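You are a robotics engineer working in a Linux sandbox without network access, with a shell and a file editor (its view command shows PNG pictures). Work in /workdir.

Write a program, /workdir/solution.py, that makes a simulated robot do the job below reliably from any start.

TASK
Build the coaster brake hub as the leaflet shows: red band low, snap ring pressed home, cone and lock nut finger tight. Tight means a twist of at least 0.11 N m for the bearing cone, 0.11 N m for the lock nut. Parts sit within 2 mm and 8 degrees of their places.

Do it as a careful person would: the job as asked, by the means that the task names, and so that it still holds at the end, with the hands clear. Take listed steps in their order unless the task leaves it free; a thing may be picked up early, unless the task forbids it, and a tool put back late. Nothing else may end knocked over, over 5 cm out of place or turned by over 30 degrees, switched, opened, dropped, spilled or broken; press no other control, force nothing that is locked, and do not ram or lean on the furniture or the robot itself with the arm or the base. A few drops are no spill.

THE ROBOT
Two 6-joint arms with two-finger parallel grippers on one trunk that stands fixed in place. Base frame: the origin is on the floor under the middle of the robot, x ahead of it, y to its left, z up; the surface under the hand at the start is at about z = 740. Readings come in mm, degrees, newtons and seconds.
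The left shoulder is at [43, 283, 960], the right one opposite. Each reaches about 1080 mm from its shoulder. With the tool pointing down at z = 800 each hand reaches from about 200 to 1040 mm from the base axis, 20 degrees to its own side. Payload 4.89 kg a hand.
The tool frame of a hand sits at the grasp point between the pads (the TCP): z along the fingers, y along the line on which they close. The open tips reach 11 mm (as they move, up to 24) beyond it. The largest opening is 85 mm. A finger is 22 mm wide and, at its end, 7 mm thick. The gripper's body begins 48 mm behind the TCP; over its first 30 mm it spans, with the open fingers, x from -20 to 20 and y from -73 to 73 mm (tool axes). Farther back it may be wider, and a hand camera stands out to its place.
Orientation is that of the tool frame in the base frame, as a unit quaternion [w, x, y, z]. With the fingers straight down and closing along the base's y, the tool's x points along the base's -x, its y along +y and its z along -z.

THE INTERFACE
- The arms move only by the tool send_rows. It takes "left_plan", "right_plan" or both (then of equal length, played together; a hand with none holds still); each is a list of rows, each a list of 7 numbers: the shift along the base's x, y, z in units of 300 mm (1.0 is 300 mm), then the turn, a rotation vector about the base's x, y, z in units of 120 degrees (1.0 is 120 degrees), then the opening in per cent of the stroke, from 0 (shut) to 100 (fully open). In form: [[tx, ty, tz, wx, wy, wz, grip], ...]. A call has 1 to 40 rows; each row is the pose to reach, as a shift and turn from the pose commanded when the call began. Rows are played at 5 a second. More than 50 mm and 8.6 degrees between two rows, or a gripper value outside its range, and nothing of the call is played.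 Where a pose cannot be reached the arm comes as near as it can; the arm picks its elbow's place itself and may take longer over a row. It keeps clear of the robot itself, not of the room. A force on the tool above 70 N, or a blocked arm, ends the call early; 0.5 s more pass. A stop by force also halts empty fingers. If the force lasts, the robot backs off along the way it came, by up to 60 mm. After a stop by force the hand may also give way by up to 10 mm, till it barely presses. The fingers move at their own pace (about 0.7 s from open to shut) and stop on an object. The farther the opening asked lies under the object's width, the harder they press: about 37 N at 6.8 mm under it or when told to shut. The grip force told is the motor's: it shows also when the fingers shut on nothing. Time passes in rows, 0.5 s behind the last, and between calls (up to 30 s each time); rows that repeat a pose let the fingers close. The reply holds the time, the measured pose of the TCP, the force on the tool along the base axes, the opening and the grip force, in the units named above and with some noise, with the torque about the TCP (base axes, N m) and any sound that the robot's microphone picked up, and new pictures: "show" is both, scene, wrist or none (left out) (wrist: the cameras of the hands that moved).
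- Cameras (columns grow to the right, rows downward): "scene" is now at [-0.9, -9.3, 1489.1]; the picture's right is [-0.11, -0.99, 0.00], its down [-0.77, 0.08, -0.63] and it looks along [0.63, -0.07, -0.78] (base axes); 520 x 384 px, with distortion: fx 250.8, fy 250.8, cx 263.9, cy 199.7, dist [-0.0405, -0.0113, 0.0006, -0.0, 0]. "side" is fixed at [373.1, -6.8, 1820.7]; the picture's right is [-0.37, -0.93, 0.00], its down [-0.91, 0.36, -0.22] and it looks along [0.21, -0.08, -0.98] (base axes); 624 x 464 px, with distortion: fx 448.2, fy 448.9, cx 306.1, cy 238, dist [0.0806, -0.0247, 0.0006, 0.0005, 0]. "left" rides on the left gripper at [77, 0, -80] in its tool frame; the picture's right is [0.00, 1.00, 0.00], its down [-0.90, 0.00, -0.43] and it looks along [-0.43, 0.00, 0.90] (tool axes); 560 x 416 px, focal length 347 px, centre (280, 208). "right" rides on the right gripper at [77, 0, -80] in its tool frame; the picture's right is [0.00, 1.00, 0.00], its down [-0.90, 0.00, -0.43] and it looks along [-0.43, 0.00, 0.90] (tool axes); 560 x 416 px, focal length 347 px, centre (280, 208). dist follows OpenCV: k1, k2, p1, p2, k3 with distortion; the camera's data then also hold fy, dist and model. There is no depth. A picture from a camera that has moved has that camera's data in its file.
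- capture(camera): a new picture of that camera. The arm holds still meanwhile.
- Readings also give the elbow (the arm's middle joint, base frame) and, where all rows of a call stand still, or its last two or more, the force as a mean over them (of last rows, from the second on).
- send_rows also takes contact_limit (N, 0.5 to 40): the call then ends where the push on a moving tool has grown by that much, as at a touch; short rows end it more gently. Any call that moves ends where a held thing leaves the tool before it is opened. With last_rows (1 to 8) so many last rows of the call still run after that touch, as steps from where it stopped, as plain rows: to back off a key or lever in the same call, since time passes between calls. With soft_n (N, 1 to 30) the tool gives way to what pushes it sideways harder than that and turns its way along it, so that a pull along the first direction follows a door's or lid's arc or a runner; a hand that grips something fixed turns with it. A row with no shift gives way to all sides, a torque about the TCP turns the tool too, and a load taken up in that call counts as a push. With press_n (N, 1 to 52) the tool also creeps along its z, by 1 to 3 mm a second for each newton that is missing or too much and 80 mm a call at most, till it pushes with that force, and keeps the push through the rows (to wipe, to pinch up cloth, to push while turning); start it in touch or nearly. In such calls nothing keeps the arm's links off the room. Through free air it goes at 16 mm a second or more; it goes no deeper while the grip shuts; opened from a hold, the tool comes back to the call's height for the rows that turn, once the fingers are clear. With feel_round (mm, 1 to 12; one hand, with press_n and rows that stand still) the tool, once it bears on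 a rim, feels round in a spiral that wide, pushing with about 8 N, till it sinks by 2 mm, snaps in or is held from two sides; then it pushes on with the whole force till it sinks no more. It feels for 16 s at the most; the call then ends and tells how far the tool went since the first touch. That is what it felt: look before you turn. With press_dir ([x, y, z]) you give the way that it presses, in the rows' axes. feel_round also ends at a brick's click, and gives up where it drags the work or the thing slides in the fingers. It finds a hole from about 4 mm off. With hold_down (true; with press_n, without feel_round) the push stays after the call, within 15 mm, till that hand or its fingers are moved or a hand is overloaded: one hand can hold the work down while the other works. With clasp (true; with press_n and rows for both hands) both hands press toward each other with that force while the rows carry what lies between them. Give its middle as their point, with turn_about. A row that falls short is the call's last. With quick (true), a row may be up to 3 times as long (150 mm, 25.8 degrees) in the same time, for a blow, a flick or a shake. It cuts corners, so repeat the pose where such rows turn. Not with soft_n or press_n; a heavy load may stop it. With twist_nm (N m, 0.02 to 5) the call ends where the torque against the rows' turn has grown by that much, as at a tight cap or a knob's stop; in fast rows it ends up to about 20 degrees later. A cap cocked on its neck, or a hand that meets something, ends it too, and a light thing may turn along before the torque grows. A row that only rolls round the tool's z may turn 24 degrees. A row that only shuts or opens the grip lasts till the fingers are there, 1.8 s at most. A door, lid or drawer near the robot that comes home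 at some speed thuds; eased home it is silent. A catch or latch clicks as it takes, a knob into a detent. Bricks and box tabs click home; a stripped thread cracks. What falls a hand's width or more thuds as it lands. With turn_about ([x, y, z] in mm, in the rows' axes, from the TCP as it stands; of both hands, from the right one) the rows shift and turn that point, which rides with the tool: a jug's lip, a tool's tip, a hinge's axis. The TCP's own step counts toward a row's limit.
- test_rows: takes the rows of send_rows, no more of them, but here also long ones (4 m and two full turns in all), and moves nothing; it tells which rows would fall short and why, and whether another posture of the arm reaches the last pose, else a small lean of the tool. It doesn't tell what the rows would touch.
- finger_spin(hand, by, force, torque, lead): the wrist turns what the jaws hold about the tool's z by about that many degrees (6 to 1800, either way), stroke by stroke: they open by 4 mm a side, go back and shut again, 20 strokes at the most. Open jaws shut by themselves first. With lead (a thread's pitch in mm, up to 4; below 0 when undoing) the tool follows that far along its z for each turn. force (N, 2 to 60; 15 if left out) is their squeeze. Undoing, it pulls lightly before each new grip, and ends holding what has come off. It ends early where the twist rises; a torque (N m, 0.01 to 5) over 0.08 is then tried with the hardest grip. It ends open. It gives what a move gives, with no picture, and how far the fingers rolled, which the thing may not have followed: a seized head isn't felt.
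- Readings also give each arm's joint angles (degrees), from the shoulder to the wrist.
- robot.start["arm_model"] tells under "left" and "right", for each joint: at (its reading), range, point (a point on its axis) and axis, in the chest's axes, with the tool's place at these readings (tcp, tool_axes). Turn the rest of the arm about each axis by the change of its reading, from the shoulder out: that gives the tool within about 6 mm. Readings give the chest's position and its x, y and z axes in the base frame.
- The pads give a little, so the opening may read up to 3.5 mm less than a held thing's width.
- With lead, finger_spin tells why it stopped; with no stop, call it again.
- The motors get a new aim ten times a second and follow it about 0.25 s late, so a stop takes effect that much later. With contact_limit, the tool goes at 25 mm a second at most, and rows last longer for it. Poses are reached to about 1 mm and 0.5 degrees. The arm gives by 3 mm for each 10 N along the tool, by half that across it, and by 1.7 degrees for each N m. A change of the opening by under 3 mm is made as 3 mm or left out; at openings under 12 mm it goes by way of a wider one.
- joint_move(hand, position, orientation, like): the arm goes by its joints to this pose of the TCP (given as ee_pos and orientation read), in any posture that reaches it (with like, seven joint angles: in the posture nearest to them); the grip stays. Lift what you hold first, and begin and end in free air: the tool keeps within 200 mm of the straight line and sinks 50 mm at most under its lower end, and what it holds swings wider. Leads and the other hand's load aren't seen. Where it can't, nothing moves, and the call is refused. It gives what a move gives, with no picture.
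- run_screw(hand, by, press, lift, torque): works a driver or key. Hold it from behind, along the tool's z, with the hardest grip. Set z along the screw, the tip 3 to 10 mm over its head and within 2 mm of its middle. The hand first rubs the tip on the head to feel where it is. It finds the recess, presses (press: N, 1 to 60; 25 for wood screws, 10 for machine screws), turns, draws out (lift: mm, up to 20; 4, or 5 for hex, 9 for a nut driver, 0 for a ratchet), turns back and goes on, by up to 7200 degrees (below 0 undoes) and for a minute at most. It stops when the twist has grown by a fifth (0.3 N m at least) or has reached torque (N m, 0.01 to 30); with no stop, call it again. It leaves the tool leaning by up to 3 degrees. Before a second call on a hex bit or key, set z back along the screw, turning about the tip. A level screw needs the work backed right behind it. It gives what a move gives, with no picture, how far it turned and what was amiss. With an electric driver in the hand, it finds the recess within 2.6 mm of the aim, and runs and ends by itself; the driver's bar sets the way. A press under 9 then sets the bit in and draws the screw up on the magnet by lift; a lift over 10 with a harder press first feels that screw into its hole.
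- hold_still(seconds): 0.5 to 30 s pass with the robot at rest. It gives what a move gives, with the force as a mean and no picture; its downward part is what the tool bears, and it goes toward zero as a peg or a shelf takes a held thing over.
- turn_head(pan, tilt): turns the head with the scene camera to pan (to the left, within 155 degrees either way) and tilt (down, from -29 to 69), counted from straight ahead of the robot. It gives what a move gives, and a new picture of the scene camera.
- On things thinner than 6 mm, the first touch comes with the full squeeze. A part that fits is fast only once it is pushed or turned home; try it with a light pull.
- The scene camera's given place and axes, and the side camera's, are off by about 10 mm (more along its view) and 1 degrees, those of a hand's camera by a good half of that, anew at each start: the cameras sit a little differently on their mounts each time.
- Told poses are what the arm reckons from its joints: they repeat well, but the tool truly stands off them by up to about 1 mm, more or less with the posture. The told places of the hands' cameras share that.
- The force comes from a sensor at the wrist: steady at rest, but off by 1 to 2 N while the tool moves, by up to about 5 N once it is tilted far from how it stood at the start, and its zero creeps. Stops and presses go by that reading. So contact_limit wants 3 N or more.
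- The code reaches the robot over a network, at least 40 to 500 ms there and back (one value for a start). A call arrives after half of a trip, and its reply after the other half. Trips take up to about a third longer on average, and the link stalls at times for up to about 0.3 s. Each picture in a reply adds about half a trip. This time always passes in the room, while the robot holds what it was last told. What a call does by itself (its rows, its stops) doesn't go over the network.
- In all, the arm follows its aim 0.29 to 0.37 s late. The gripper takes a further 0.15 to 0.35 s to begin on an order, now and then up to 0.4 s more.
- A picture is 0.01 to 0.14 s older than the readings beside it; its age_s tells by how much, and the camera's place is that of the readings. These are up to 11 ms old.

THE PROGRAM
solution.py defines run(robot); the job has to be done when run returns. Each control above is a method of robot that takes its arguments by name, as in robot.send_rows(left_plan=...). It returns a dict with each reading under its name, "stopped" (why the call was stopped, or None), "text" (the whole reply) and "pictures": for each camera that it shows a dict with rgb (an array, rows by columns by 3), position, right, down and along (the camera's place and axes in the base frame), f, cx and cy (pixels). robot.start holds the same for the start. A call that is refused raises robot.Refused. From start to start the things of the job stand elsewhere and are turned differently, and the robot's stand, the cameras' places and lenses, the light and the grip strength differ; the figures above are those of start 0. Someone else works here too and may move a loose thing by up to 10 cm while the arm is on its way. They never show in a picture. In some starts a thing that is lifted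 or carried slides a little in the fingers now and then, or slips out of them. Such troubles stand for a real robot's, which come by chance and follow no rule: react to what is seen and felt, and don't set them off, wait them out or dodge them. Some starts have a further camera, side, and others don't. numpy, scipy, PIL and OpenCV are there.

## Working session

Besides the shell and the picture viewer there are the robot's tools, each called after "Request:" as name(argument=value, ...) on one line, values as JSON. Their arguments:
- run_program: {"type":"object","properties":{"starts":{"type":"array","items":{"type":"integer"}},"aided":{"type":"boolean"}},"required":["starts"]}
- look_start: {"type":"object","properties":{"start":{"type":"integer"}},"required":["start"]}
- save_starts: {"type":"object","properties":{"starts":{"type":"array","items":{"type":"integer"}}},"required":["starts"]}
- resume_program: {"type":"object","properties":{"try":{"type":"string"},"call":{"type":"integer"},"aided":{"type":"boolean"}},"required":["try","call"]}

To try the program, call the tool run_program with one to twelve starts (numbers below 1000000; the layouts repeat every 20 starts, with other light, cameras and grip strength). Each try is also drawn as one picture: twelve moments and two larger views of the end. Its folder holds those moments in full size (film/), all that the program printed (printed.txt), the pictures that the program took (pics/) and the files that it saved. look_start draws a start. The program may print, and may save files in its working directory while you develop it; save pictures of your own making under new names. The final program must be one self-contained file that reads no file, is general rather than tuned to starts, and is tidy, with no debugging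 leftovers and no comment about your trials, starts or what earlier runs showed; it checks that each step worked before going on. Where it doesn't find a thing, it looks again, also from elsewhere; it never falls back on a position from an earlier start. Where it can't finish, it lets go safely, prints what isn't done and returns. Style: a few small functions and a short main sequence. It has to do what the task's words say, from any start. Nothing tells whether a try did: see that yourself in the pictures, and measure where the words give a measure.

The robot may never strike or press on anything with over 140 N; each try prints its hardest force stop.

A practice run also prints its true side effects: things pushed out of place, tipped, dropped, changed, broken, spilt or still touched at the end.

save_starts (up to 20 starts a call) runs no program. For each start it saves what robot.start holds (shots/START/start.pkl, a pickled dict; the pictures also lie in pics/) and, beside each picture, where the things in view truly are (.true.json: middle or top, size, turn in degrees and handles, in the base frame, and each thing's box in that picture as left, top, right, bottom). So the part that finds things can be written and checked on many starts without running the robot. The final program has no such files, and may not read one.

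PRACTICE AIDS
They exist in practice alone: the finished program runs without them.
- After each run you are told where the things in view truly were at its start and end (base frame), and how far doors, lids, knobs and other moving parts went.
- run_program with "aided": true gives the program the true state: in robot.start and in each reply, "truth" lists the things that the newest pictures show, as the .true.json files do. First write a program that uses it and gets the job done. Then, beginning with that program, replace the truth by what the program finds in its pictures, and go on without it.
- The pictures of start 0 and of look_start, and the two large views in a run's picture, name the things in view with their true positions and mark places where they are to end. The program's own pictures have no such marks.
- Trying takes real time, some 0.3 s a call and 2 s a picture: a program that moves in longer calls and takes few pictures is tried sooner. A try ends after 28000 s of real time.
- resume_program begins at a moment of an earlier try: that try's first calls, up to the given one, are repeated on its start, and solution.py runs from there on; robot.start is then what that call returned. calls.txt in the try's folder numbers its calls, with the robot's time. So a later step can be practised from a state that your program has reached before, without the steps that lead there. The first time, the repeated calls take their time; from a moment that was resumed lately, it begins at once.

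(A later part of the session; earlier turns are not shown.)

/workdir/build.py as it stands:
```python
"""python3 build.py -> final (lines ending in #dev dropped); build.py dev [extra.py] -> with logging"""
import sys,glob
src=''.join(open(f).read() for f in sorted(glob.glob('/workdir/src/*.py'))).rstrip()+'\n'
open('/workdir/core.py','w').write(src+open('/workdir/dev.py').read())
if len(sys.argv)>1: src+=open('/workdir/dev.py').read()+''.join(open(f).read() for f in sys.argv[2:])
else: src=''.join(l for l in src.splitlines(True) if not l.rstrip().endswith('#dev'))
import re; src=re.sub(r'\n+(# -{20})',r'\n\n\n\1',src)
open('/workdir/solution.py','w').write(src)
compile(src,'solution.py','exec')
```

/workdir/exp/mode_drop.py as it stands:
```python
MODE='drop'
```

```bash
cd /workdir; for r in runs/065_start3 runs/065_start7; do echo == $r; grep -E "ON EDGE|AT LEAF|HARNESS|JOB|RESULT|TROUBLE|found|inspect|plan |grip |closer|drag|in hand" $r/notes.txt | sed -n '8,200p' | cut -c1-215; done
```

```text
== runs/065_start3
[67]   inspect 1.49 [639.23 183.91 764.5 ] [ 0.18 -0.7   0.  ] tilt 0.0 yaw -60 ['1.29/0', '1.00/28', '0.99/28', '0.97/0']
[67]   plan left pitch -42 width 23 held [-1.67  0.   22.54] yaws 30 60 tilts 42 48 [709.25 473.17 751.46]
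[74]   grip 22.7 [-0.09  0.15 -0.27] [ 0.62 -0.65 -1.06]
[77]   in hand 0.54 (slid 0.59) [-0.24  0.    0.24] [ 0.01 -0.05  0.01] width 22.7  [(array([-1.33,  0.74, -0.24]), 90)]
[83] ON EDGE small ball ring [708.   471.   751.46] [([709.0, 470.0, 752.0], 90)]
[88]   inspect 1.35 [709.97 469.75 751.46] [ 1.97 -1.25  0.  ] tilt 90.0 yaw -30 ['1.32/89', '1.25/89', '1.24/89', '1.20/88']
[88]   plan left pitch 0 width 5 held [ 0.  -2.5 29.5] yaws 150 -170 tilts 30 30 [814.69  10.24 751.46]
[95]   grip 5.3 [-0.23 -0.09 -0.4 ] [ 0.13 -0.45  1.46]
[99]   in hand 0.50 (slid 0.55) [0.25 0.01 0.15] [ 0.04 -0.   -0.12] width 5.3  [(array([-0.75,  0.49, -0.43]), 91)]
[105] AT LEAFLET small ball ring [815.12   7.78 751.46] [([813.0, 9.0, 751.0], 90)]
[109]   inspect 1.54 [561.17 139.01 765.  ] [ 0.3  -0.99  0.  ] tilt 0.0 yaw -59 ['1.36/0', '0.99/1', '0.97/24', '0.94/24']
[109]   plan left pitch -42 width 40 held [-10.51   0.    22.39] yaws -29 60 tilts 42 48 [670.5  473.6  759.77]
[116]   grip 39.5 [-0.06 -0.31  0.03] [-0.99 -0.58 -1.27]
[119]   in hand 0.60 (slid 0.61) [ 0.67 -0.02 -0.55] [0.01 0.   0.01] width 39.5  [(array([-0.29,  1.39, -1.23]), 90)]
[125] ON EDGE large ball ring [669.   471.   759.77] [([673.0, 469.0, 760.0], 90), ([711.0, 220.0, 765.0], 0)]
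[130]   inspect 1.33 [673.56 468.55 759.77] [ 4.56 -2.45  0.  ] tilt 90.0 yaw 150 ['1.01/89', '0.87/90']
[130]   plan left pitch 42 width 6 held [19.75 -3.   34.61] yaws 150 170 tilts 33 33 [ 810.67 -298.48  759.75]
[137]   grip 6.4 [ 0.35  0.15 -0.74] [0.35 0.05 1.3 ]
[141]   in hand 0.50 (slid 0.54) [ 0.17 -0.03  0.11] [0.01 0.   0.04] width 6.4  [(array([-1.2 ,  0.53, -0.88]), 90)]
[147] AT LEAFLET large ball ring [ 810.15 -301.44  759.75] [([809.0, -301.0, 760.0], 90), ([711.0, 220.0, 765.0], 0)]
[153]   inspect 1.42 [ 562.5  -382.38  762.  ] [ 0.35 -0.21  0.  ] tilt 0.0 yaw -54 ['1.41/0', '1.23/0', '1.22/0', '1.19/0']
[153]   plan right pitch -42 width 22 held [-2.68 -0.   25.71] yaws -24 90 tilts 42 48 [ 669.1 -461.   749.5]
[161]   grip 22.1 [ 0.34 -0.   -0.69] [-0.35 -1.47  2.57]
[164]   in hand 0.78 (slid 0.81) [ 0.16  0.01 -0.05] [-0.01  0.02 -0.03] width 22.1  [(array([-0.35,  2.03,  1.13]), 90)]
[170] ON EDGE lock nut [ 669.   -465.    749.33] [([670.0, -464.0, 750.0], 90)]
[181]   inspect 1.12 [ 669.6  -465.6   749.33] [ 0.6 -0.6  0. ] tilt 90.0 yaw -0 ['1.09/89', '1.09/89', '0.98/89', '0.98/89']
[231]   found large ball ring 1.31 [ 809.06 -302.38  759.77] tilt 90
[231]   found lock nut 0.99 [ 669.48 -465.12  749.67] tilt 90
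[231]   found small ball ring 1.21 [814.43   8.14 751.46] tilt 90
[231] JOB small ball ring t=545
[235]   inspect 1.32 [814.6    8.4  751.46] [0.17 0.26 0.  ] tilt 90.0 yaw -169 ['1.30/89', '1.21/89', '1.17/90', '1.07/89']
[235]   plan left pitch -42 width 5 held [-2.69 -2.5  28.43] yaws -169 60 tilts 12 12 [593.17 430.75 751.46]
[243]   grip 4.8 [-0.31  0.02 -0.13] [-0.58  0.25  0.03]
[247]   in hand 0.54 (slid 0.67) [-0.25 -0.12 -0.05] [ 0.03  0.   -0.02] width 4.8  [(array([ 0.11,  0.99, -0.39]), 90)]
[256]   inspect 1.24 [590.61 431.46 751.46] [-0.39 -0.54  0.  ] tilt 90.0 yaw 161 ['1.15/89', '1.14/88', '1.13/89']
[256]   plan left pitch -42 width 23 held [ 2.33  0.   23.54] yaws -29 -0 tilts 48 42 [639.04 184.61 762.  ]
[263]   grip 22.7 [ 0.09  0.24 -0.04] [-0.5  -0.14  1.41]
[266]   in hand 0.61 (slid 0.71) [-0.1 -0.1 -0.1] [-0.01  0.03 -0.01] width 22.7  [(array([-0.78,  0.81, -0.49]), 1)]
[275]   inspect 1.36 [640.05 184.08 764.5 ] [ 1.   -0.53  0.  ] tilt 0.0 yaw 0 ['1.16/0', '0.91/30', '0.87/26', '0.84/0']
[275]   plan left pitch 0 width 23 held [-4.   -0.   23.18] yaws -15 -30 tilts 0 0 [ 550.49 -111.04  863.4 ]
[282]   grip 22.7 [-0.34 -0.01  0.02] [-0.26  0.11 -0.59]
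[284]   in hand 0.62 (slid 0.63) [0.4  0.29 0.01] [-0.03 -0.02 -0.  ] width 22.7  [(array([-1.18,  1.19,  0.13]), 0)]
[287]   in hand 0.56 (slid 0.55) [-0.09 -0.   -0.  ] [-0.03 -0.03 -0.  ] width 22.7  [(array([-1.45,  0.67, -0.46]), 0)]
[293] RESULT small ball ring True [([638.0, 185.0, 764.0], 0)]
[293] JOB large ball ring t=710
[299]   inspect 1.35 [ 809.09 -302.11  759.77] [0.03 0.26 0.  ] tilt 90.0 yaw 169 ['1.32/89', '1.24/91']
[299]   plan right pitch 0 width 6 held [ 0.   -3.   37.81] yaws -11 60 tilts 0 0 [ 749.6  -115.5   759.75]
[306]   grip 6.4 [ 0.42 -0.1   0.12] [0.06 0.44 0.42]
[309]   in hand 0.60 (slid 0.62) [ 0.36 -0.02  0.  ] [ 0.02 -0.   -0.01] width 6.4  [(array([-0.76,  1.34,  0.53]), 90)]
[318]   inspect 1.24 [ 747.82 -114.07  759.75] [ 0.82 -0.07  0.  ] tilt 90.0 yaw -34 ['1.12/89', '1.08/88', '1.01/89']
[318]   plan left pitch -64 width 40 held [-4.04  0.   22.02] yaws -29 30 tilts 26 64 [560.87 140.01 762.  ]
[326]   grip 39.5 [0.2  0.2  0.13] [ 0.55 -0.09  0.8 ]
[329]   in hand 0.57 (slid 0.60) [0.3  0.03 0.54] [0.01 0.11 0.01] width 39.5  [(array([0.45, 1.08, 1.7 ]), 180)]
[338]   inspect 1.47 [563.08 140.36 765.  ] [2.21 0.35 0.  ] tilt 0.0 yaw 32 ['1.26/0', '1.01/0', '0.96/22', '0.94/23']
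[338]   plan left pitch 0 width 40 held [ 0.    0.   23.55] yaws -13 -60 tilts 0 0 [ 550.49 -111.04  846.5 ]
[345]   grip 40.0 [ 0.36  0.6  -0.95] [ 0.28 -0.16 -0.29]
[347]   in hand 0.62 (slid 0.67) [ 1.16 -0.03 -0.03] [-0.05 -0.2  -0.  ] width 40.0  [(array([-1.16,  1.64, -0.06]), 180)]
[350]   in hand 0.57 (slid 0.59) [ 0.07  0.03 -0.02] [-0.05 -0.06 -0.  ] width 40.0  [(array([-1.14,  1.21,  0.1 ]), 180)]
[356] RESULT large ball ring True [([560.0, 141.0, 765.0], 180), ([711.0, 220.0, 765.0], 0)]
[356] JOB lock nut t=858
[361]   inspect 1.29 [ 669.24 -465.28  749.67] [-0.24 -0.15  0.  ] tilt 90.0 yaw -180 ['1.28/90', '1.27/89', '1.26/90', '1.26/89']
[361]   plan right pitch -64 width 22 held [-11.1    0.    24.49] yaws 90 -30 tilts 26 64 [ 395.9  -464.83  740.  ]
[368]   grip 21.6 [ 0.24  0.77 -0.15] [ 0.29 -0.55  1.29]
[371]   in hand 0.81 (slid 0.84) [-0.21 -0.01 -0.42] [0.   0.04 0.01] width 21.6  [(array([-0.52,  1.27, -0.83]), 0)]
[387]   inspect 1.51 [ 378.88 -456.76  744.  ] [-17.12   8.24  -0.  ] tilt 0.0 yaw 17 ['1.50/0', '1.50/0', '1.00/2', '1.00/2']
[387]   plan right pitch -14 width 19 held [-9.07  0.   28.18] yaws -43 15 tilts 14 14 [ 550.49 -111.04  885.  ]
[394]   grip 18.8 [ 0.19 -0.35  0.06] [-0.07 -0.33  0.74]
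[396]   in hand 0.59 (slid 0.58) [ 0.27 -0.04  0.07] [-0.   -0.02 -0.  ] width 18.8  [(array([-0.05,  0.6 ,  1.  ]), 0)]
[399]   in hand 0.61 (slid 0.61) [0.01 0.03 0.  ] [-0.   -0.02  0.  ] width 18.8  [(array([0.44, 1.22, 0.57]), 0)]
[405] RESULT lock nut True [([397.0, -152.0, 744.0], 0)]
== runs/065_start7
[67]   inspect 1.37 [544.7   64.73 764.5 ] [-0.12  0.42  0.  ] tilt 0.0 yaw -82 ['1.17/0', '0.91/27', '0.89/26', '0.86/28']
[67]   plan left pitch -42 width 23 held [-1.67  0.   22.54] yaws 8 60 tilts 42 48 [748.25 395.17 751.46]
[74]   grip 22.8 [0.61 0.28 0.13] [-1.24 -1.46  2.19]
[77]   in hand 0.47 (slid 0.60) [ 0.23 -0.37 -0.14] [0.   0.02 0.  ] width 22.8  [(array([-0.71,  0.3 , -0.57]), 90)]
[83] ON EDGE small ball ring [747.   393.   751.46] [([745.0, 394.0, 752.0], 90)]
[87]   inspect 1.27 [746.19 393.68 751.46] [-0.81  0.68  0.  ] tilt 90.0 yaw -32 ['1.27/89', '1.16/89', '1.16/89', '1.03/89']
[87]   plan left pitch 0 width 5 held [-0.  -2.5 29.5] yaws 148 -168 tilts 15 15 [799.89 -73.1  751.46]
[94]   grip 4.8 [ 0.18 -0.67 -0.15] [ 0.11  0.49 -0.17]
[98]   in hand 0.33 (slid 0.51) [-3.81 -0.29  3.18] [ 0.02 -9.   -0.01] width 4.8 SLID [(array([1.  , 0.45, 3.7 ]), 90)]
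[104] AT LEAFLET small ball ring [800.41 -75.54 751.46] [([726.0, -94.0, 752.0], 90)]
[108]   inspect 1.46 [455.63  52.41 765.  ] [ 0.01 -0.01  0.  ] tilt 0.0 yaw -81 ['1.27/0', '0.93/0', '0.82/28', '0.82/15']
[108]   plan left pitch -42 width 40 held [-3.01  0.   22.39] yaws 9 30 tilts 42 48 [749.6 238.5 759.8]
[115]   grip 40.0 [-0.28 -0.11 -0.15] [-2.1  -1.21  2.17]
[118]   in hand 0.62 (slid 0.63) [ 0.44  0.04 -0.36] [-0.01  0.01 -0.01] width 40.0  [(array([-0.19, -0.58, -0.35]), 90)]
[124] ON EDGE large ball ring [747.  237.  759.8] [([749.0, 234.0, 760.0], 90), ([624.0, 70.0, 765.0], 0)]
[128]   inspect 1.29 [749.45 234.19 759.8 ] [ 2.45 -2.81  0.  ] tilt 90.0 yaw -60 ['1.25/89', '1.25/89', '1.03/90']
[128]   plan left pitch 0 width 6 held [ 0.   -3.   37.81] yaws 120 172 tilts 30 30 [ 802.19 -253.92  759.75]
[135]   grip 6.4 [ 0.26  0.01 -0.75] [ 0.64  0.18 -0.46]
[139]   in hand 0.41 (slid 0.45) [ 0.42 -0.02  0.24] [-0.02 -0.    0.15] width 6.4  [(array([-1.29, -0.93, -0.63]), 89)]
[145] AT LEAFLET large ball ring [ 801.77 -256.89  759.75] [([801.0, -258.0, 760.0], 90), ([624.0, 70.0, 765.0], 0)]
[150]   inspect 1.51 [ 555.07 -418.33  762.  ] [-0.05  0.21  0.  ] tilt 0.0 yaw -54 ['1.50/0', '1.31/0', '1.30/0', '1.28/0']
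[150]   plan right pitch -42 width 22 held [-0.35  0.   25.56] yaws -24 -60 tilts 42 48 [ 709.92 -390.51  761.5 ]
[157]   grip 22.0 [ 0.38 -0.17 -0.03] [ 1.63  2.02 -3.35]
[160]   in hand 0.71 (slid 0.73) [ 0.4   0.02 -0.26] [-0.02 -0.02  0.06] width 22.0  [(array([-0.27, -0.82,  0.5 ]), 90)]
[166] ON EDGE lock nut [ 708.   -387.    761.33] [([708.0, -388.0, 762.0], 90)]
[176]   inspect 1.08 [ 708.94 -387.2   761.33] [ 0.94 -0.2   0.  ] tilt 90.0 yaw -150 ['1.05/89', '1.05/89', '1.04/89', '0.95/89']
[224]   found large ball ring 1.38 [ 801.62 -257.87  759.77] tilt 90
[224]   found lock nut 1.04 [ 708.67 -387.27  761.67] tilt 90
[224]   found small ball ring 1.30 [726.7  -94.35 751.46] tilt 90
[224] JOB small ball ring t=508
[228]   inspect 1.40 [726.6  -94.45 751.46] [-0.1 -0.1  0. ] tilt 90.0 yaw -167 ['1.37/89', '1.28/90', '1.26/89', '1.19/89']
[228]   plan right pitch 42 width 23 held [-2.33  0.   23.54] yaws -77 -0 tilts 48 42 [544.82  64.31 762.  ]
[235]   grip 22.8 [ 0.09 -0.59  0.16] [ 0.47  1.53 -1.9 ]
[238]   in hand 0.56 (slid 0.65) [ 0.51 -0.18 -0.34] [ 0.03  0.03 -0.03] width 22.8  [(array([0.12, 0.29, 0.5 ]), 0)]
[250]   inspect 1.35 [545.27  64.31 764.5 ] [ 0.45 -0.01  0.  ] tilt 0.0 yaw 179 ['1.15/0', '0.85/28', '0.84/29', '0.81/0']
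[250]   plan right pitch 0 width 23 held [ 0.    0.   23.18] yaws 14 15 tilts 0 0 [ 550.58 -159.85  863.4 ]
[258]   grip 22.8 [ 0.57  0.15 -0.68] [-0.11 -0.13  0.08]
[260]   in hand 0.63 (slid 0.63) [ 0.4  -0.28  0.01] [ 0.01 -0.01  0.  ] width 22.8  [(array([-0.23, -0.12, -0.08]), 0)]
[263]   in hand 0.63 (slid 0.64) [ 0.02 -0.05  0.  ] [ 0.01 -0.02 -0.  ] width 22.8  [(array([-1.28, -0.04,  0.06]), 0)]
[269] RESULT small ball ring True [([545.0, 64.0, 764.0], 0)]
[269] JOB large ball ring t=621
[274]   inspect 1.43 [ 801.51 -257.71  759.77] [-0.12  0.16  0.  ] tilt 90.0 yaw 172 ['1.38/89', '1.29/90', '1.25/90']
[274]   plan right pitch 0 width 6 held [ 0.   -3.   37.81] yaws -8 60 tilts 0 0 [ 710.6  -154.5   759.75]
[281]   grip 6.4 [ 0.62  0.09 -0.38] [-0.02  0.3   0.43]
[284]   in hand 0.59 (slid 0.61) [-0.55  0.07 -0.01] [ 0.09  0.   -0.21] width 6.4  [(array([-0.65, -0.51,  1.17]), 89)]
[294]   inspect 1.35 [ 709.2  -153.3   759.75] [ 1.2 -0.3  0. ] tilt 90.0 yaw -49 ['1.22/89', '1.19/89', '1.07/89']
[294]   plan left pitch -42 width 40 held [ 0.99  0.   22.39] yaws -30 -30 tilts 48 42 [455.61  52.42 762.  ]
[303]   grip 39.6 [ 0.03 -0.14  0.04] [ 1.59  2.02 -0.41]
[306]   in hand 0.59 (slid 0.60) [ 0.3  -0.07  0.27] [0.02 0.06 0.02] width 39.6  [(array([-0.59, -0.51,  0.76]), 180)]
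[315]   inspect 1.50 [456.72  52.08 765.  ] [ 1.11 -0.35  0.  ] tilt 0.0 yaw -28 ['1.30/0', '0.96/0', '0.83/26', '0.81/26']
[315]   plan right pitch 0 width 40 held [ 0.    0.   23.55] yaws 2 -15 tilts 0 0 [ 550.58 -159.85  846.5 ]
[323]   grip 39.6 [ 0.76 -0.2  -0.75] [-0.66 -0.21  0.29]
[325]   in hand 0.64 (slid 0.64) [ 0.53  0.03 -0.01] [-0.   -0.08 -0.01] width 39.6  [(array([-0.14,  0.38,  0.67]), 180)]
[328]   in hand 0.67 (slid 0.68) [ 0.05 -0.03 -0.02] [-0.01 -0.1  -0.01] width 39.6  [(array([-0.09,  0.02, -0.02]), 180)]
[334] RESULT large ball ring True [([456.0, 52.0, 765.0], 180), ([624.0, 70.0, 765.0], 0)]
[334] JOB lock nut t=764
[339]   inspect 1.41 [ 708.53 -387.72  762.69] [-0.14 -0.45  1.03] tilt 90.0 yaw -151 ['1.41/89', '1.37/89', '1.37/89', '1.36/89']
[339]   plan right pitch -77 width 19 held [-10.33  -0.    23.33] yaws -58 -0 tilts 16 64 [ 396.81 -231.17  742.41]
[346]   grip 19.6 [-0.2  -0.01 -1.03] [-1.1  -0.11  3.56]
[349]   in hand 0.74 (slid 0.74) [ 0.94 -0.31  1.89] [ 0.01  0.03 -0.03] width 19.6  [(array([-0.23, -0.68, -0.23]), 13)]
[358]   inspect 1.62 [ 396.47 -231.49  744.  ] [-0.43 -0.49 -2.41] tilt 0.0 yaw 3 ['1.61/0', '1.55/0', '1.43/0', '1.41/0']
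[358]   plan right pitch 0 width 19 held [ 0.    0.   27.37] yaws 3 -15 tilts 0 0 [ 550.58 -159.85  885.  ]
[365]   grip 18.8 [ 0.89 -0.9   0.13] [-0.54 -0.37  0.68]
[367]   in hand 0.62 (slid 0.62) [ 0.25  0.03 -0.  ] [-0.02 -0.05  0.  ] width 18.8  [(array([-0.12, -0.75,  0.16]), 0)]
[370]   in hand 0.82 (slid 0.84) [ 0.03  0.03 -0.02] [ 0.  -0.1  0. ] width 18.8  [(array([-0.78,  0.2 ,  0.84]), 0)]
[376] RESULT lock nut True [([709.0, -153.0, 744.0], 0)]
```

```bash
cd /workdir; python3 build.py dev exp/drop.py exp/mode_drop.py
```

```text
(no output)
```

Request:
run_program(starts=[0,5,11,12,14,15], aided=true)

```text
start 0: the program ran to its end; ended at 1352 s after 621 calls; force stops 0; side effects: none; picture: runs/066_start0/film.png
truly, at the start (base frame, mm): large dust cover middle [503.0, 60.0, 764.0], turned -88.0 degrees; large ball ring middle [499.0, 150.0, 765.0], turned -88.0 degrees; clutch spring middle [462.0, -23.0, 747.0], turned 69.0 degrees; brake shoe middle [674.0, -195.0, 753.0], turned 10.0 degrees; brake shoe middle [780.0, -304.0, 753.0], turned 52.0 degrees; clutch cone middle [755.0, -73.0, 752.0], turned -117.0 degrees; hub shell middle [734.0, -491.0, 775.0], turned -154.0 degrees; large ball ring middle [669.0, 151.0, 765.0], turned -88.0 degrees; driver middle [596.0, -217.0, 760.0], turned -105.0 degrees; small dust cover middle [586.0, 238.0, 763.0], turned -88.0 degrees; hub sprocket middle [598.0, 63.0, 765.0], turned -88.0 degrees; small ball ring middle [589.0, 153.0, 764.0], turned -88.0 degrees; snap ring middle [496.0, 235.0, 764.0], turned -88.0 degrees; bearing cone middle [745.0, -369.0, 745.0], turned -168.0 degrees; lock nut middle [495.0, -512.0, 762.0], turned -83.0 degrees; ring board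 middle [582.0, 150.0, 753.0], turned -88.0 degrees
truly, at the end (base frame, mm): 
Trouble: the small ball ring is no longer where it was.
Trouble: no snap ring is to be seen.

start 5: the program ran to its end; ended at 1053 s after 555 calls; force stops 0; side effects: none; picture: runs/066_start5/film.png
truly, at the start (base frame, mm): large dust cover middle [584.0, 175.0, 764.0], turned -73.0 degrees; large ball ring middle [558.0, 261.0, 765.0], turned -73.0 degrees; clutch spring middle [470.0, -129.0, 747.0], turned 146.0 degrees; brake shoe middle [579.0, -187.0, 765.0], turned 149.0 degrees; brake shoe middle [510.0, -225.0, 765.0], turned 111.0 degrees; clutch cone middle [778.0, -273.0, 752.0], turned 30.0 degrees; hub shell middle [625.0, -86.0, 775.0], turned -85.0 degrees; large ball ring middle [722.0, 306.0, 765.0], turned -73.0 degrees; driver middle [677.0, -375.0, 760.0], turned 143.0 degrees; small dust cover middle [619.0, 369.0, 763.0], turned -73.0 degrees; hub sprocket middle [675.0, 203.0, 765.0], turned -73.0 degrees; small ball ring middle [644.0, 287.0, 764.0], turned -73.0 degrees; snap ring middle [533.0, 342.0, 764.0], turned -73.0 degrees; bearing cone middle [331.0, -207.0, 745.0], turned 41.0 degrees; lock nut middle [525.0, -290.0, 762.0], turned -90.0 degrees; ring board middle [638.0, 283.0, 753.0], turned -73.0 degrees
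truly, at the end (base frame, mm): large dust cover middle [394.0, 81.0, 742.0], turned -57.0 degrees; large ball ring middle [721.0, 307.0, 765.0], turned -90.0 degrees; clutch spring middle [470.0, -129.0, 747.0], turned 146.0 degrees; brake shoe middle [579.0, -187.0, 765.0], turned 149.0 degrees; brake shoe middle [510.0, -225.0, 765.0], turned 111.0 degrees; clutch cone middle [778.0, -273.0, 752.0], turned 30.0 degrees; hub shell middle [625.0, -86.0, 775.0], turned -85.0 degrees; large ball ring middle [559.0, 261.0, 765.0], turned -147.0 degrees; driver middle [677.0, -375.0, 760.0], turned 143.0 degrees; small dust cover middle [618.0, 368.0, 763.0], turned -54.0 degrees; hub sprocket middle [676.0, 203.0, 765.0], turned -55.0 degrees; small ball ring middle [644.0, 287.0, 764.0], turned 3.0 degrees; snap ring middle [534.0, 342.0, 764.0], turned -72.0 degrees; bearing cone middle [435.0, -35.0, 745.0], turned 30.0 degrees; lock nut middle [551.0, -425.0, 744.0], turned -51.0 degrees
Trouble: the hub sprocket is no longer where it was.

start 11: the program ran to its end; ended at 1720 s after 737 calls; force stops 0; side effects: none; picture: runs/066_start11/film.png
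truly, at the start (base frame, mm): large dust cover middle [551.0, 9.0, 764.0], turned -63.0 degrees; large ball ring middle [510.0, 90.0, 765.0], turned -63.0 degrees; clutch spring middle [571.0, -486.0, 759.0], turned -80.0 degrees; brake shoe middle [485.0, -114.0, 753.0], turned 95.0 degrees; brake shoe middle [485.0, -441.0, 753.0], turned -3.0 degrees; clutch cone middle [537.0, -161.0, 752.0], turned -16.0 degrees; hub shell middle [784.0, -142.0, 775.0], turned 146.0 degrees; large ball ring middle [663.0, 163.0, 765.0], turned -63.0 degrees; driver middle [752.0, -219.0, 760.0], turned -171.0 degrees; small dust cover middle [551.0, 206.0, 763.0], turned -63.0 degrees; hub sprocket middle [635.0, 53.0, 765.0], turned -63.0 degrees; small ball ring middle [590.0, 131.0, 764.0], turned -63.0 degrees; snap ring middle [471.0, 165.0, 764.0], turned -63.0 degrees; bearing cone middle [570.0, -352.0, 757.0], turned 9.0 degrees; lock nut middle [535.0, -455.0, 762.0], turned -110.0 degrees; ring board middle [584.0, 125.0, 753.0], turned -63.0 degrees
truly, at the end (base frame, mm): large dust cover middle [396.0, -153.0, 742.0], turned 92.0 degrees; large ball ring middle [509.0, 90.0, 765.0], turned -99.0 degrees; clutch spring middle [571.0, -486.0, 759.0], turned -80.0 degrees; brake shoe middle [486.0, -114.0, 753.0], turned 97.0 degrees; brake shoe middle [485.0, -441.0, 753.0], turned -3.0 degrees; clutch cone middle [537.0, -161.0, 752.0], turned -16.0 degrees; hub shell middle [784.0, -142.0, 775.0], turned 146.0 degrees; large ball ring middle [663.0, 163.0, 765.0], turned -1.0 degrees; driver middle [752.0, -219.0, 760.0], turned -171.0 degrees; small dust cover middle [550.0, 206.0, 763.0], turned -54.0 degrees; hub sprocket middle [635.0, 53.0, 765.0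], turned -37.0 degrees; small ball ring middle [588.0, 132.0, 764.0], turned 104.0 degrees; snap ring middle [471.0, 166.0, 764.0], turned 25.0 degrees; bearing cone middle [395.0, 3.0, 745.0], turned -60.0 degrees; lock nut middle [670.0, -270.0, 744.0], turned -93.0 degrees
Trouble: the large ball ring is no longer where it was.
Trouble: the right arm was stopped: stopped in row 14 (right hand): the held thing left the tool; the commanded pose is now the measured one.
Trouble: the right arm was stopped: stopped in row 8 (right hand): the held thing left the tool; the commanded pose is now the measured one.

start 12: the program ran to its end; ended at 1874 s after 907 calls; force stops 0; side effects: none; picture: runs/066_start12/film.png
truly, at the start (base frame, mm): large dust cover middle [642.0, 144.0, 764.0], turned -85.0 degrees; large ball ring middle [635.0, 234.0, 765.0], turned -85.0 degrees; clutch spring middle [523.0, -84.0, 747.0], turned 65.0 degrees; brake shoe middle [589.0, -148.0, 753.0], turned 157.0 degrees; brake shoe middle [503.0, -173.0, 753.0], turned -149.0 degrees; clutch cone middle [501.0, -127.0, 752.0], turned 164.0 degrees; hub shell middle [706.0, -238.0, 787.0], turned 78.0 degrees; large ball ring middle [805.0, 243.0, 765.0], turned -85.0 degrees; driver middle [717.0, -10.0, 760.0], turned 157.0 degrees; small dust cover middle [717.0, 326.0, 763.0], turned -85.0 degrees; hub sprocket middle [737.0, 152.0, 765.0], turned -85.0 degrees; small ball ring middle [724.0, 241.0, 764.0], turned -85.0 degrees; snap ring middle [628.0, 319.0, 764.0], turned -85.0 degrees; bearing cone middle [597.0, -239.0, 757.0], turned -56.0 degrees; lock nut middle [575.0, -340.0, 762.0], turned -90.0 degrees; hub parts board middle [662.0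, -275.0, 754.0], turned -90.0 degrees
truly, at the end (base frame, mm): 
Trouble: the snap ring is no longer where it was.
Trouble: the large dust cover can be neither gripped nor moved.
Trouble: the large dust cover can be neither gripped nor moved.
Trouble: the right arm finds no clear way.
Trouble: the right arm finds no clear way.
Trouble: the right arm finds no clear way.
Trouble: the hub sprocket is not between the fingers.
Trouble: the hub sprocket is not between the fingers.
Trouble: the large ball ring is no longer where it was.
Trouble: the large ball ring is no longer where it was.
Trouble: the right arm finds no clear way.
Trouble: the right arm finds no clear way.
Trouble: the right arm finds no clear way.
Trouble: the large ball ring can be neither gripped nor moved.

start 14: the program crashed; ended at 1356 s after 642 calls; force stops 0; side effects: coaster snap is still touched; picture: runs/066_start14/film.png
truly, at the start (base frame, mm): large dust cover middle [538.0, 215.0, 764.0], turned -117.0 degrees; large ball ring middle [579.0, 295.0, 765.0], turned -117.0 degrees; clutch spring middle [815.0, -3.0, 747.0], turned 79.0 degrees; brake shoe middle [589.0, -135.0, 753.0], turned -24.0 degrees; brake shoe middle [578.0, -263.0, 765.0], turned -102.0 degrees; clutch cone middle [886.0, -168.0, 752.0], turned 102.0 degrees; hub shell middle [733.0, -439.0, 787.0], turned -114.0 degrees; large ball ring middle [728.0, 212.0, 765.0], turned -117.0 degrees; driver middle [816.0, -103.0, 760.0], turned 118.0 degrees; small dust cover middle [698.0, 329.0, 763.0], turned -117.0 degrees; hub sprocket middle [622.0, 171.0, 765.0], turned -117.0 degrees; small ball ring middle [659.0, 253.0, 764.0], turned -117.0 degrees; snap ring middle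 [618.0, 370.0, 764.0], turned -117.0 degrees; bearing cone middle [779.0, -239.0, 757.0], turned -92.0 degrees; lock nut middle [571.0, -382.0, 762.0], turned -97.0 degrees; ring board middle [651.0, 255.0, 753.0], turned -117.0 degrees
truly, at the end (base frame, mm): large dust cover middle [538.0, 214.0, 764.0], turned -137.0 degrees; large ball ring middle [580.0, 294.0, 765.0], turned 27.0 degrees; clutch spring middle [815.0, -3.0, 747.0], turned 79.0 degrees; brake shoe middle [589.0, -135.0, 753.0], turned -24.0 degrees; brake shoe middle [578.0, -263.0, 765.0], turned -102.0 degrees; clutch cone middle [886.0, -168.0, 752.0], turned 102.0 degrees; hub shell middle [733.0, -439.0, 787.0], turned -114.0 degrees; large ball ring middle [642.0, 77.0, 748.0], turned 162.0 degrees; driver middle [816.0, -103.0, 760.0], turned 118.0 degrees; small dust cover middle [642.0, 84.0, 741.0], turned -156.0 degrees; hub sprocket middle [622.0, 171.0, 765.0], turned -86.0 degrees; small ball ring middle [647.0, 80.0, 742.0], turned 29.0 degrees; snap ring middle [615.0, -232.0, 779.0], turned -156.0 degrees; bearing cone middle [760.0, -207.0, 745.0], turned -90.0 degrees; lock nut middle [610.0, -234.0, 756.0], turned -65.0 degrees; hub parts board middle [665.0, -328.0, 754.0], turned -97.0 degrees
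Trouble: the large ball ring is no longer where it was.
Trouble: the small dust cover is no longer where it was.
Trouble: the small dust cover can be neither gripped nor moved.
Trouble: the small dust cover can be neither gripped nor moved.
Trouble: the right arm finds no clear way.
Trouble: the right arm finds no clear way.
Trouble: the right arm finds no clear way.
Trouble: the large ball ring is no longer where it was.
Trouble: the right arm finds no clear way.
Trouble: the right arm finds no clear way.
Trouble: no large ball ring is to be seen.
Trouble: the right arm finds no clear way.
Trouble: the right arm finds no clear way.
Trouble: the bearing cone is not between the fingers.
Trouble: the right arm finds no clear way.
Trouble: the right arm finds no clear way.
Trouble: the lock nut is not between the fingers.
Trouble: the right arm finds no clear way.
Trouble: the right arm finds no clear way.
Traceback (most recent call last):
  File "solution.py", line 2012, in run
    clear_hands(bench)
    ~~~~~~~~~~~^^^^^^^
  File "solution.py", line 1860, in clear_hands
    free_hands(bench)
    ~~~~~~~~~~^^^^^^^
  File "solution.py", line 1821, in free_hands
    bench.put_aside(arm)
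    ~~~~~~~~~~~~~~~^^^^^
  File "solution.py", line 1485, in put_aside
    self.set_down(arm, goals[best])
    ~~~~~~~~~~~~~^^^^^^^^^^^^^^^^^^
  File "solution.py", line 1467, in set_down
    arm.travel(shifted(goal @ inv(arm.held.T), 25 * Z), self.bodies())
    ~~~~~~~~~~^^^^^^^^^^^^^^^^^^^^^^^^^^^^^^^^^^^^^^^^^^^^^^^^^^^^^^^^
  File "solution.py", line 497, in travel
    raise Failed("the %s arm finds no clear way" % self.side)
<run_path>.Failed: the right arm finds no clear way

start 15: the program ran to its end; ended at 1459 s after 720 calls; force stops 0; side effects: none; picture: runs/066_start15/film.png
truly, at the start (base frame, mm): large dust cover middle [586.0, 120.0, 764.0], turned -80.0 degrees; large ball ring middle [569.0, 208.0, 765.0], turned -80.0 degrees; clutch spring middle [656.0, -382.0, 747.0], turned 35.0 degrees; brake shoe middle [939.0, 57.0, 753.0], turned 55.0 degrees; brake shoe middle [659.0, -173.0, 765.0], turned -137.0 degrees; clutch cone middle [605.0, -249.0, 752.0], turned 122.0 degrees; hub shell middle [731.0, -372.0, 775.0], turned -160.0 degrees; large ball ring middle [738.0, 234.0, 765.0], turned -80.0 degrees; driver middle [906.0, -88.0, 760.0], turned -15.0 degrees; small dust cover middle [643.0, 308.0, 763.0], turned -80.0 degrees; hub sprocket middle [679.0, 137.0, 765.0], turned -80.0 degrees; small ball ring middle [658.0, 225.0, 764.0], turned -80.0 degrees; snap ring middle [554.0, 292.0, 764.0], turned -80.0 degrees; bearing cone middle [879.0, 46.0, 745.0], turned -129.0 degrees; lock nut middle [675.0, -290.0, 762.0], turned -90.0 degrees; ring board middle [651.0, 221.0, 753.0], turned -80.0 degrees
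truly, at the end (base frame, mm): large dust cover middle [551.0, -37.0, 742.0], turned 83.0 degrees; large ball ring middle [738.0, 234.0, 765.0], turned -155.0 degrees; clutch spring middle [656.0, -382.0, 747.0], turned 35.0 degrees; brake shoe middle [939.0, 57.0, 753.0], turned 55.0 degrees; brake shoe middle [659.0, -173.0, 765.0], turned -137.0 degrees; clutch cone middle [605.0, -249.0, 752.0], turned 122.0 degrees; hub shell middle [731.0, -372.0, 775.0], turned -160.0 degrees; large ball ring middle [569.0, 208.0, 765.0], turned -121.0 degrees; driver middle [906.0, -88.0, 760.0], turned -15.0 degrees; small dust cover middle [643.0, 308.0, 763.0], turned 165.0 degrees; hub sprocket middle [434.0, -37.0, 741.0], turned -105.0 degrees; small ball ring middle [658.0, 224.0, 764.0], turned -44.0 degrees; snap ring middle [555.0, 291.0, 764.0], turned -40.0 degrees; bearing cone middle [670.0, 471.0, 745.0], turned 45.0 degrees; lock nut middle [551.0, -465.0, 744.0], turned 178.0 degrees
Trouble: the left arm was stopped: stopped in row 4 (left hand): the held thing left the tool; the commanded pose is now the measured one.
Trouble: the hub sprocket is not between the fingers.
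Trouble: the fingers meet something beside the small ball ring.
```

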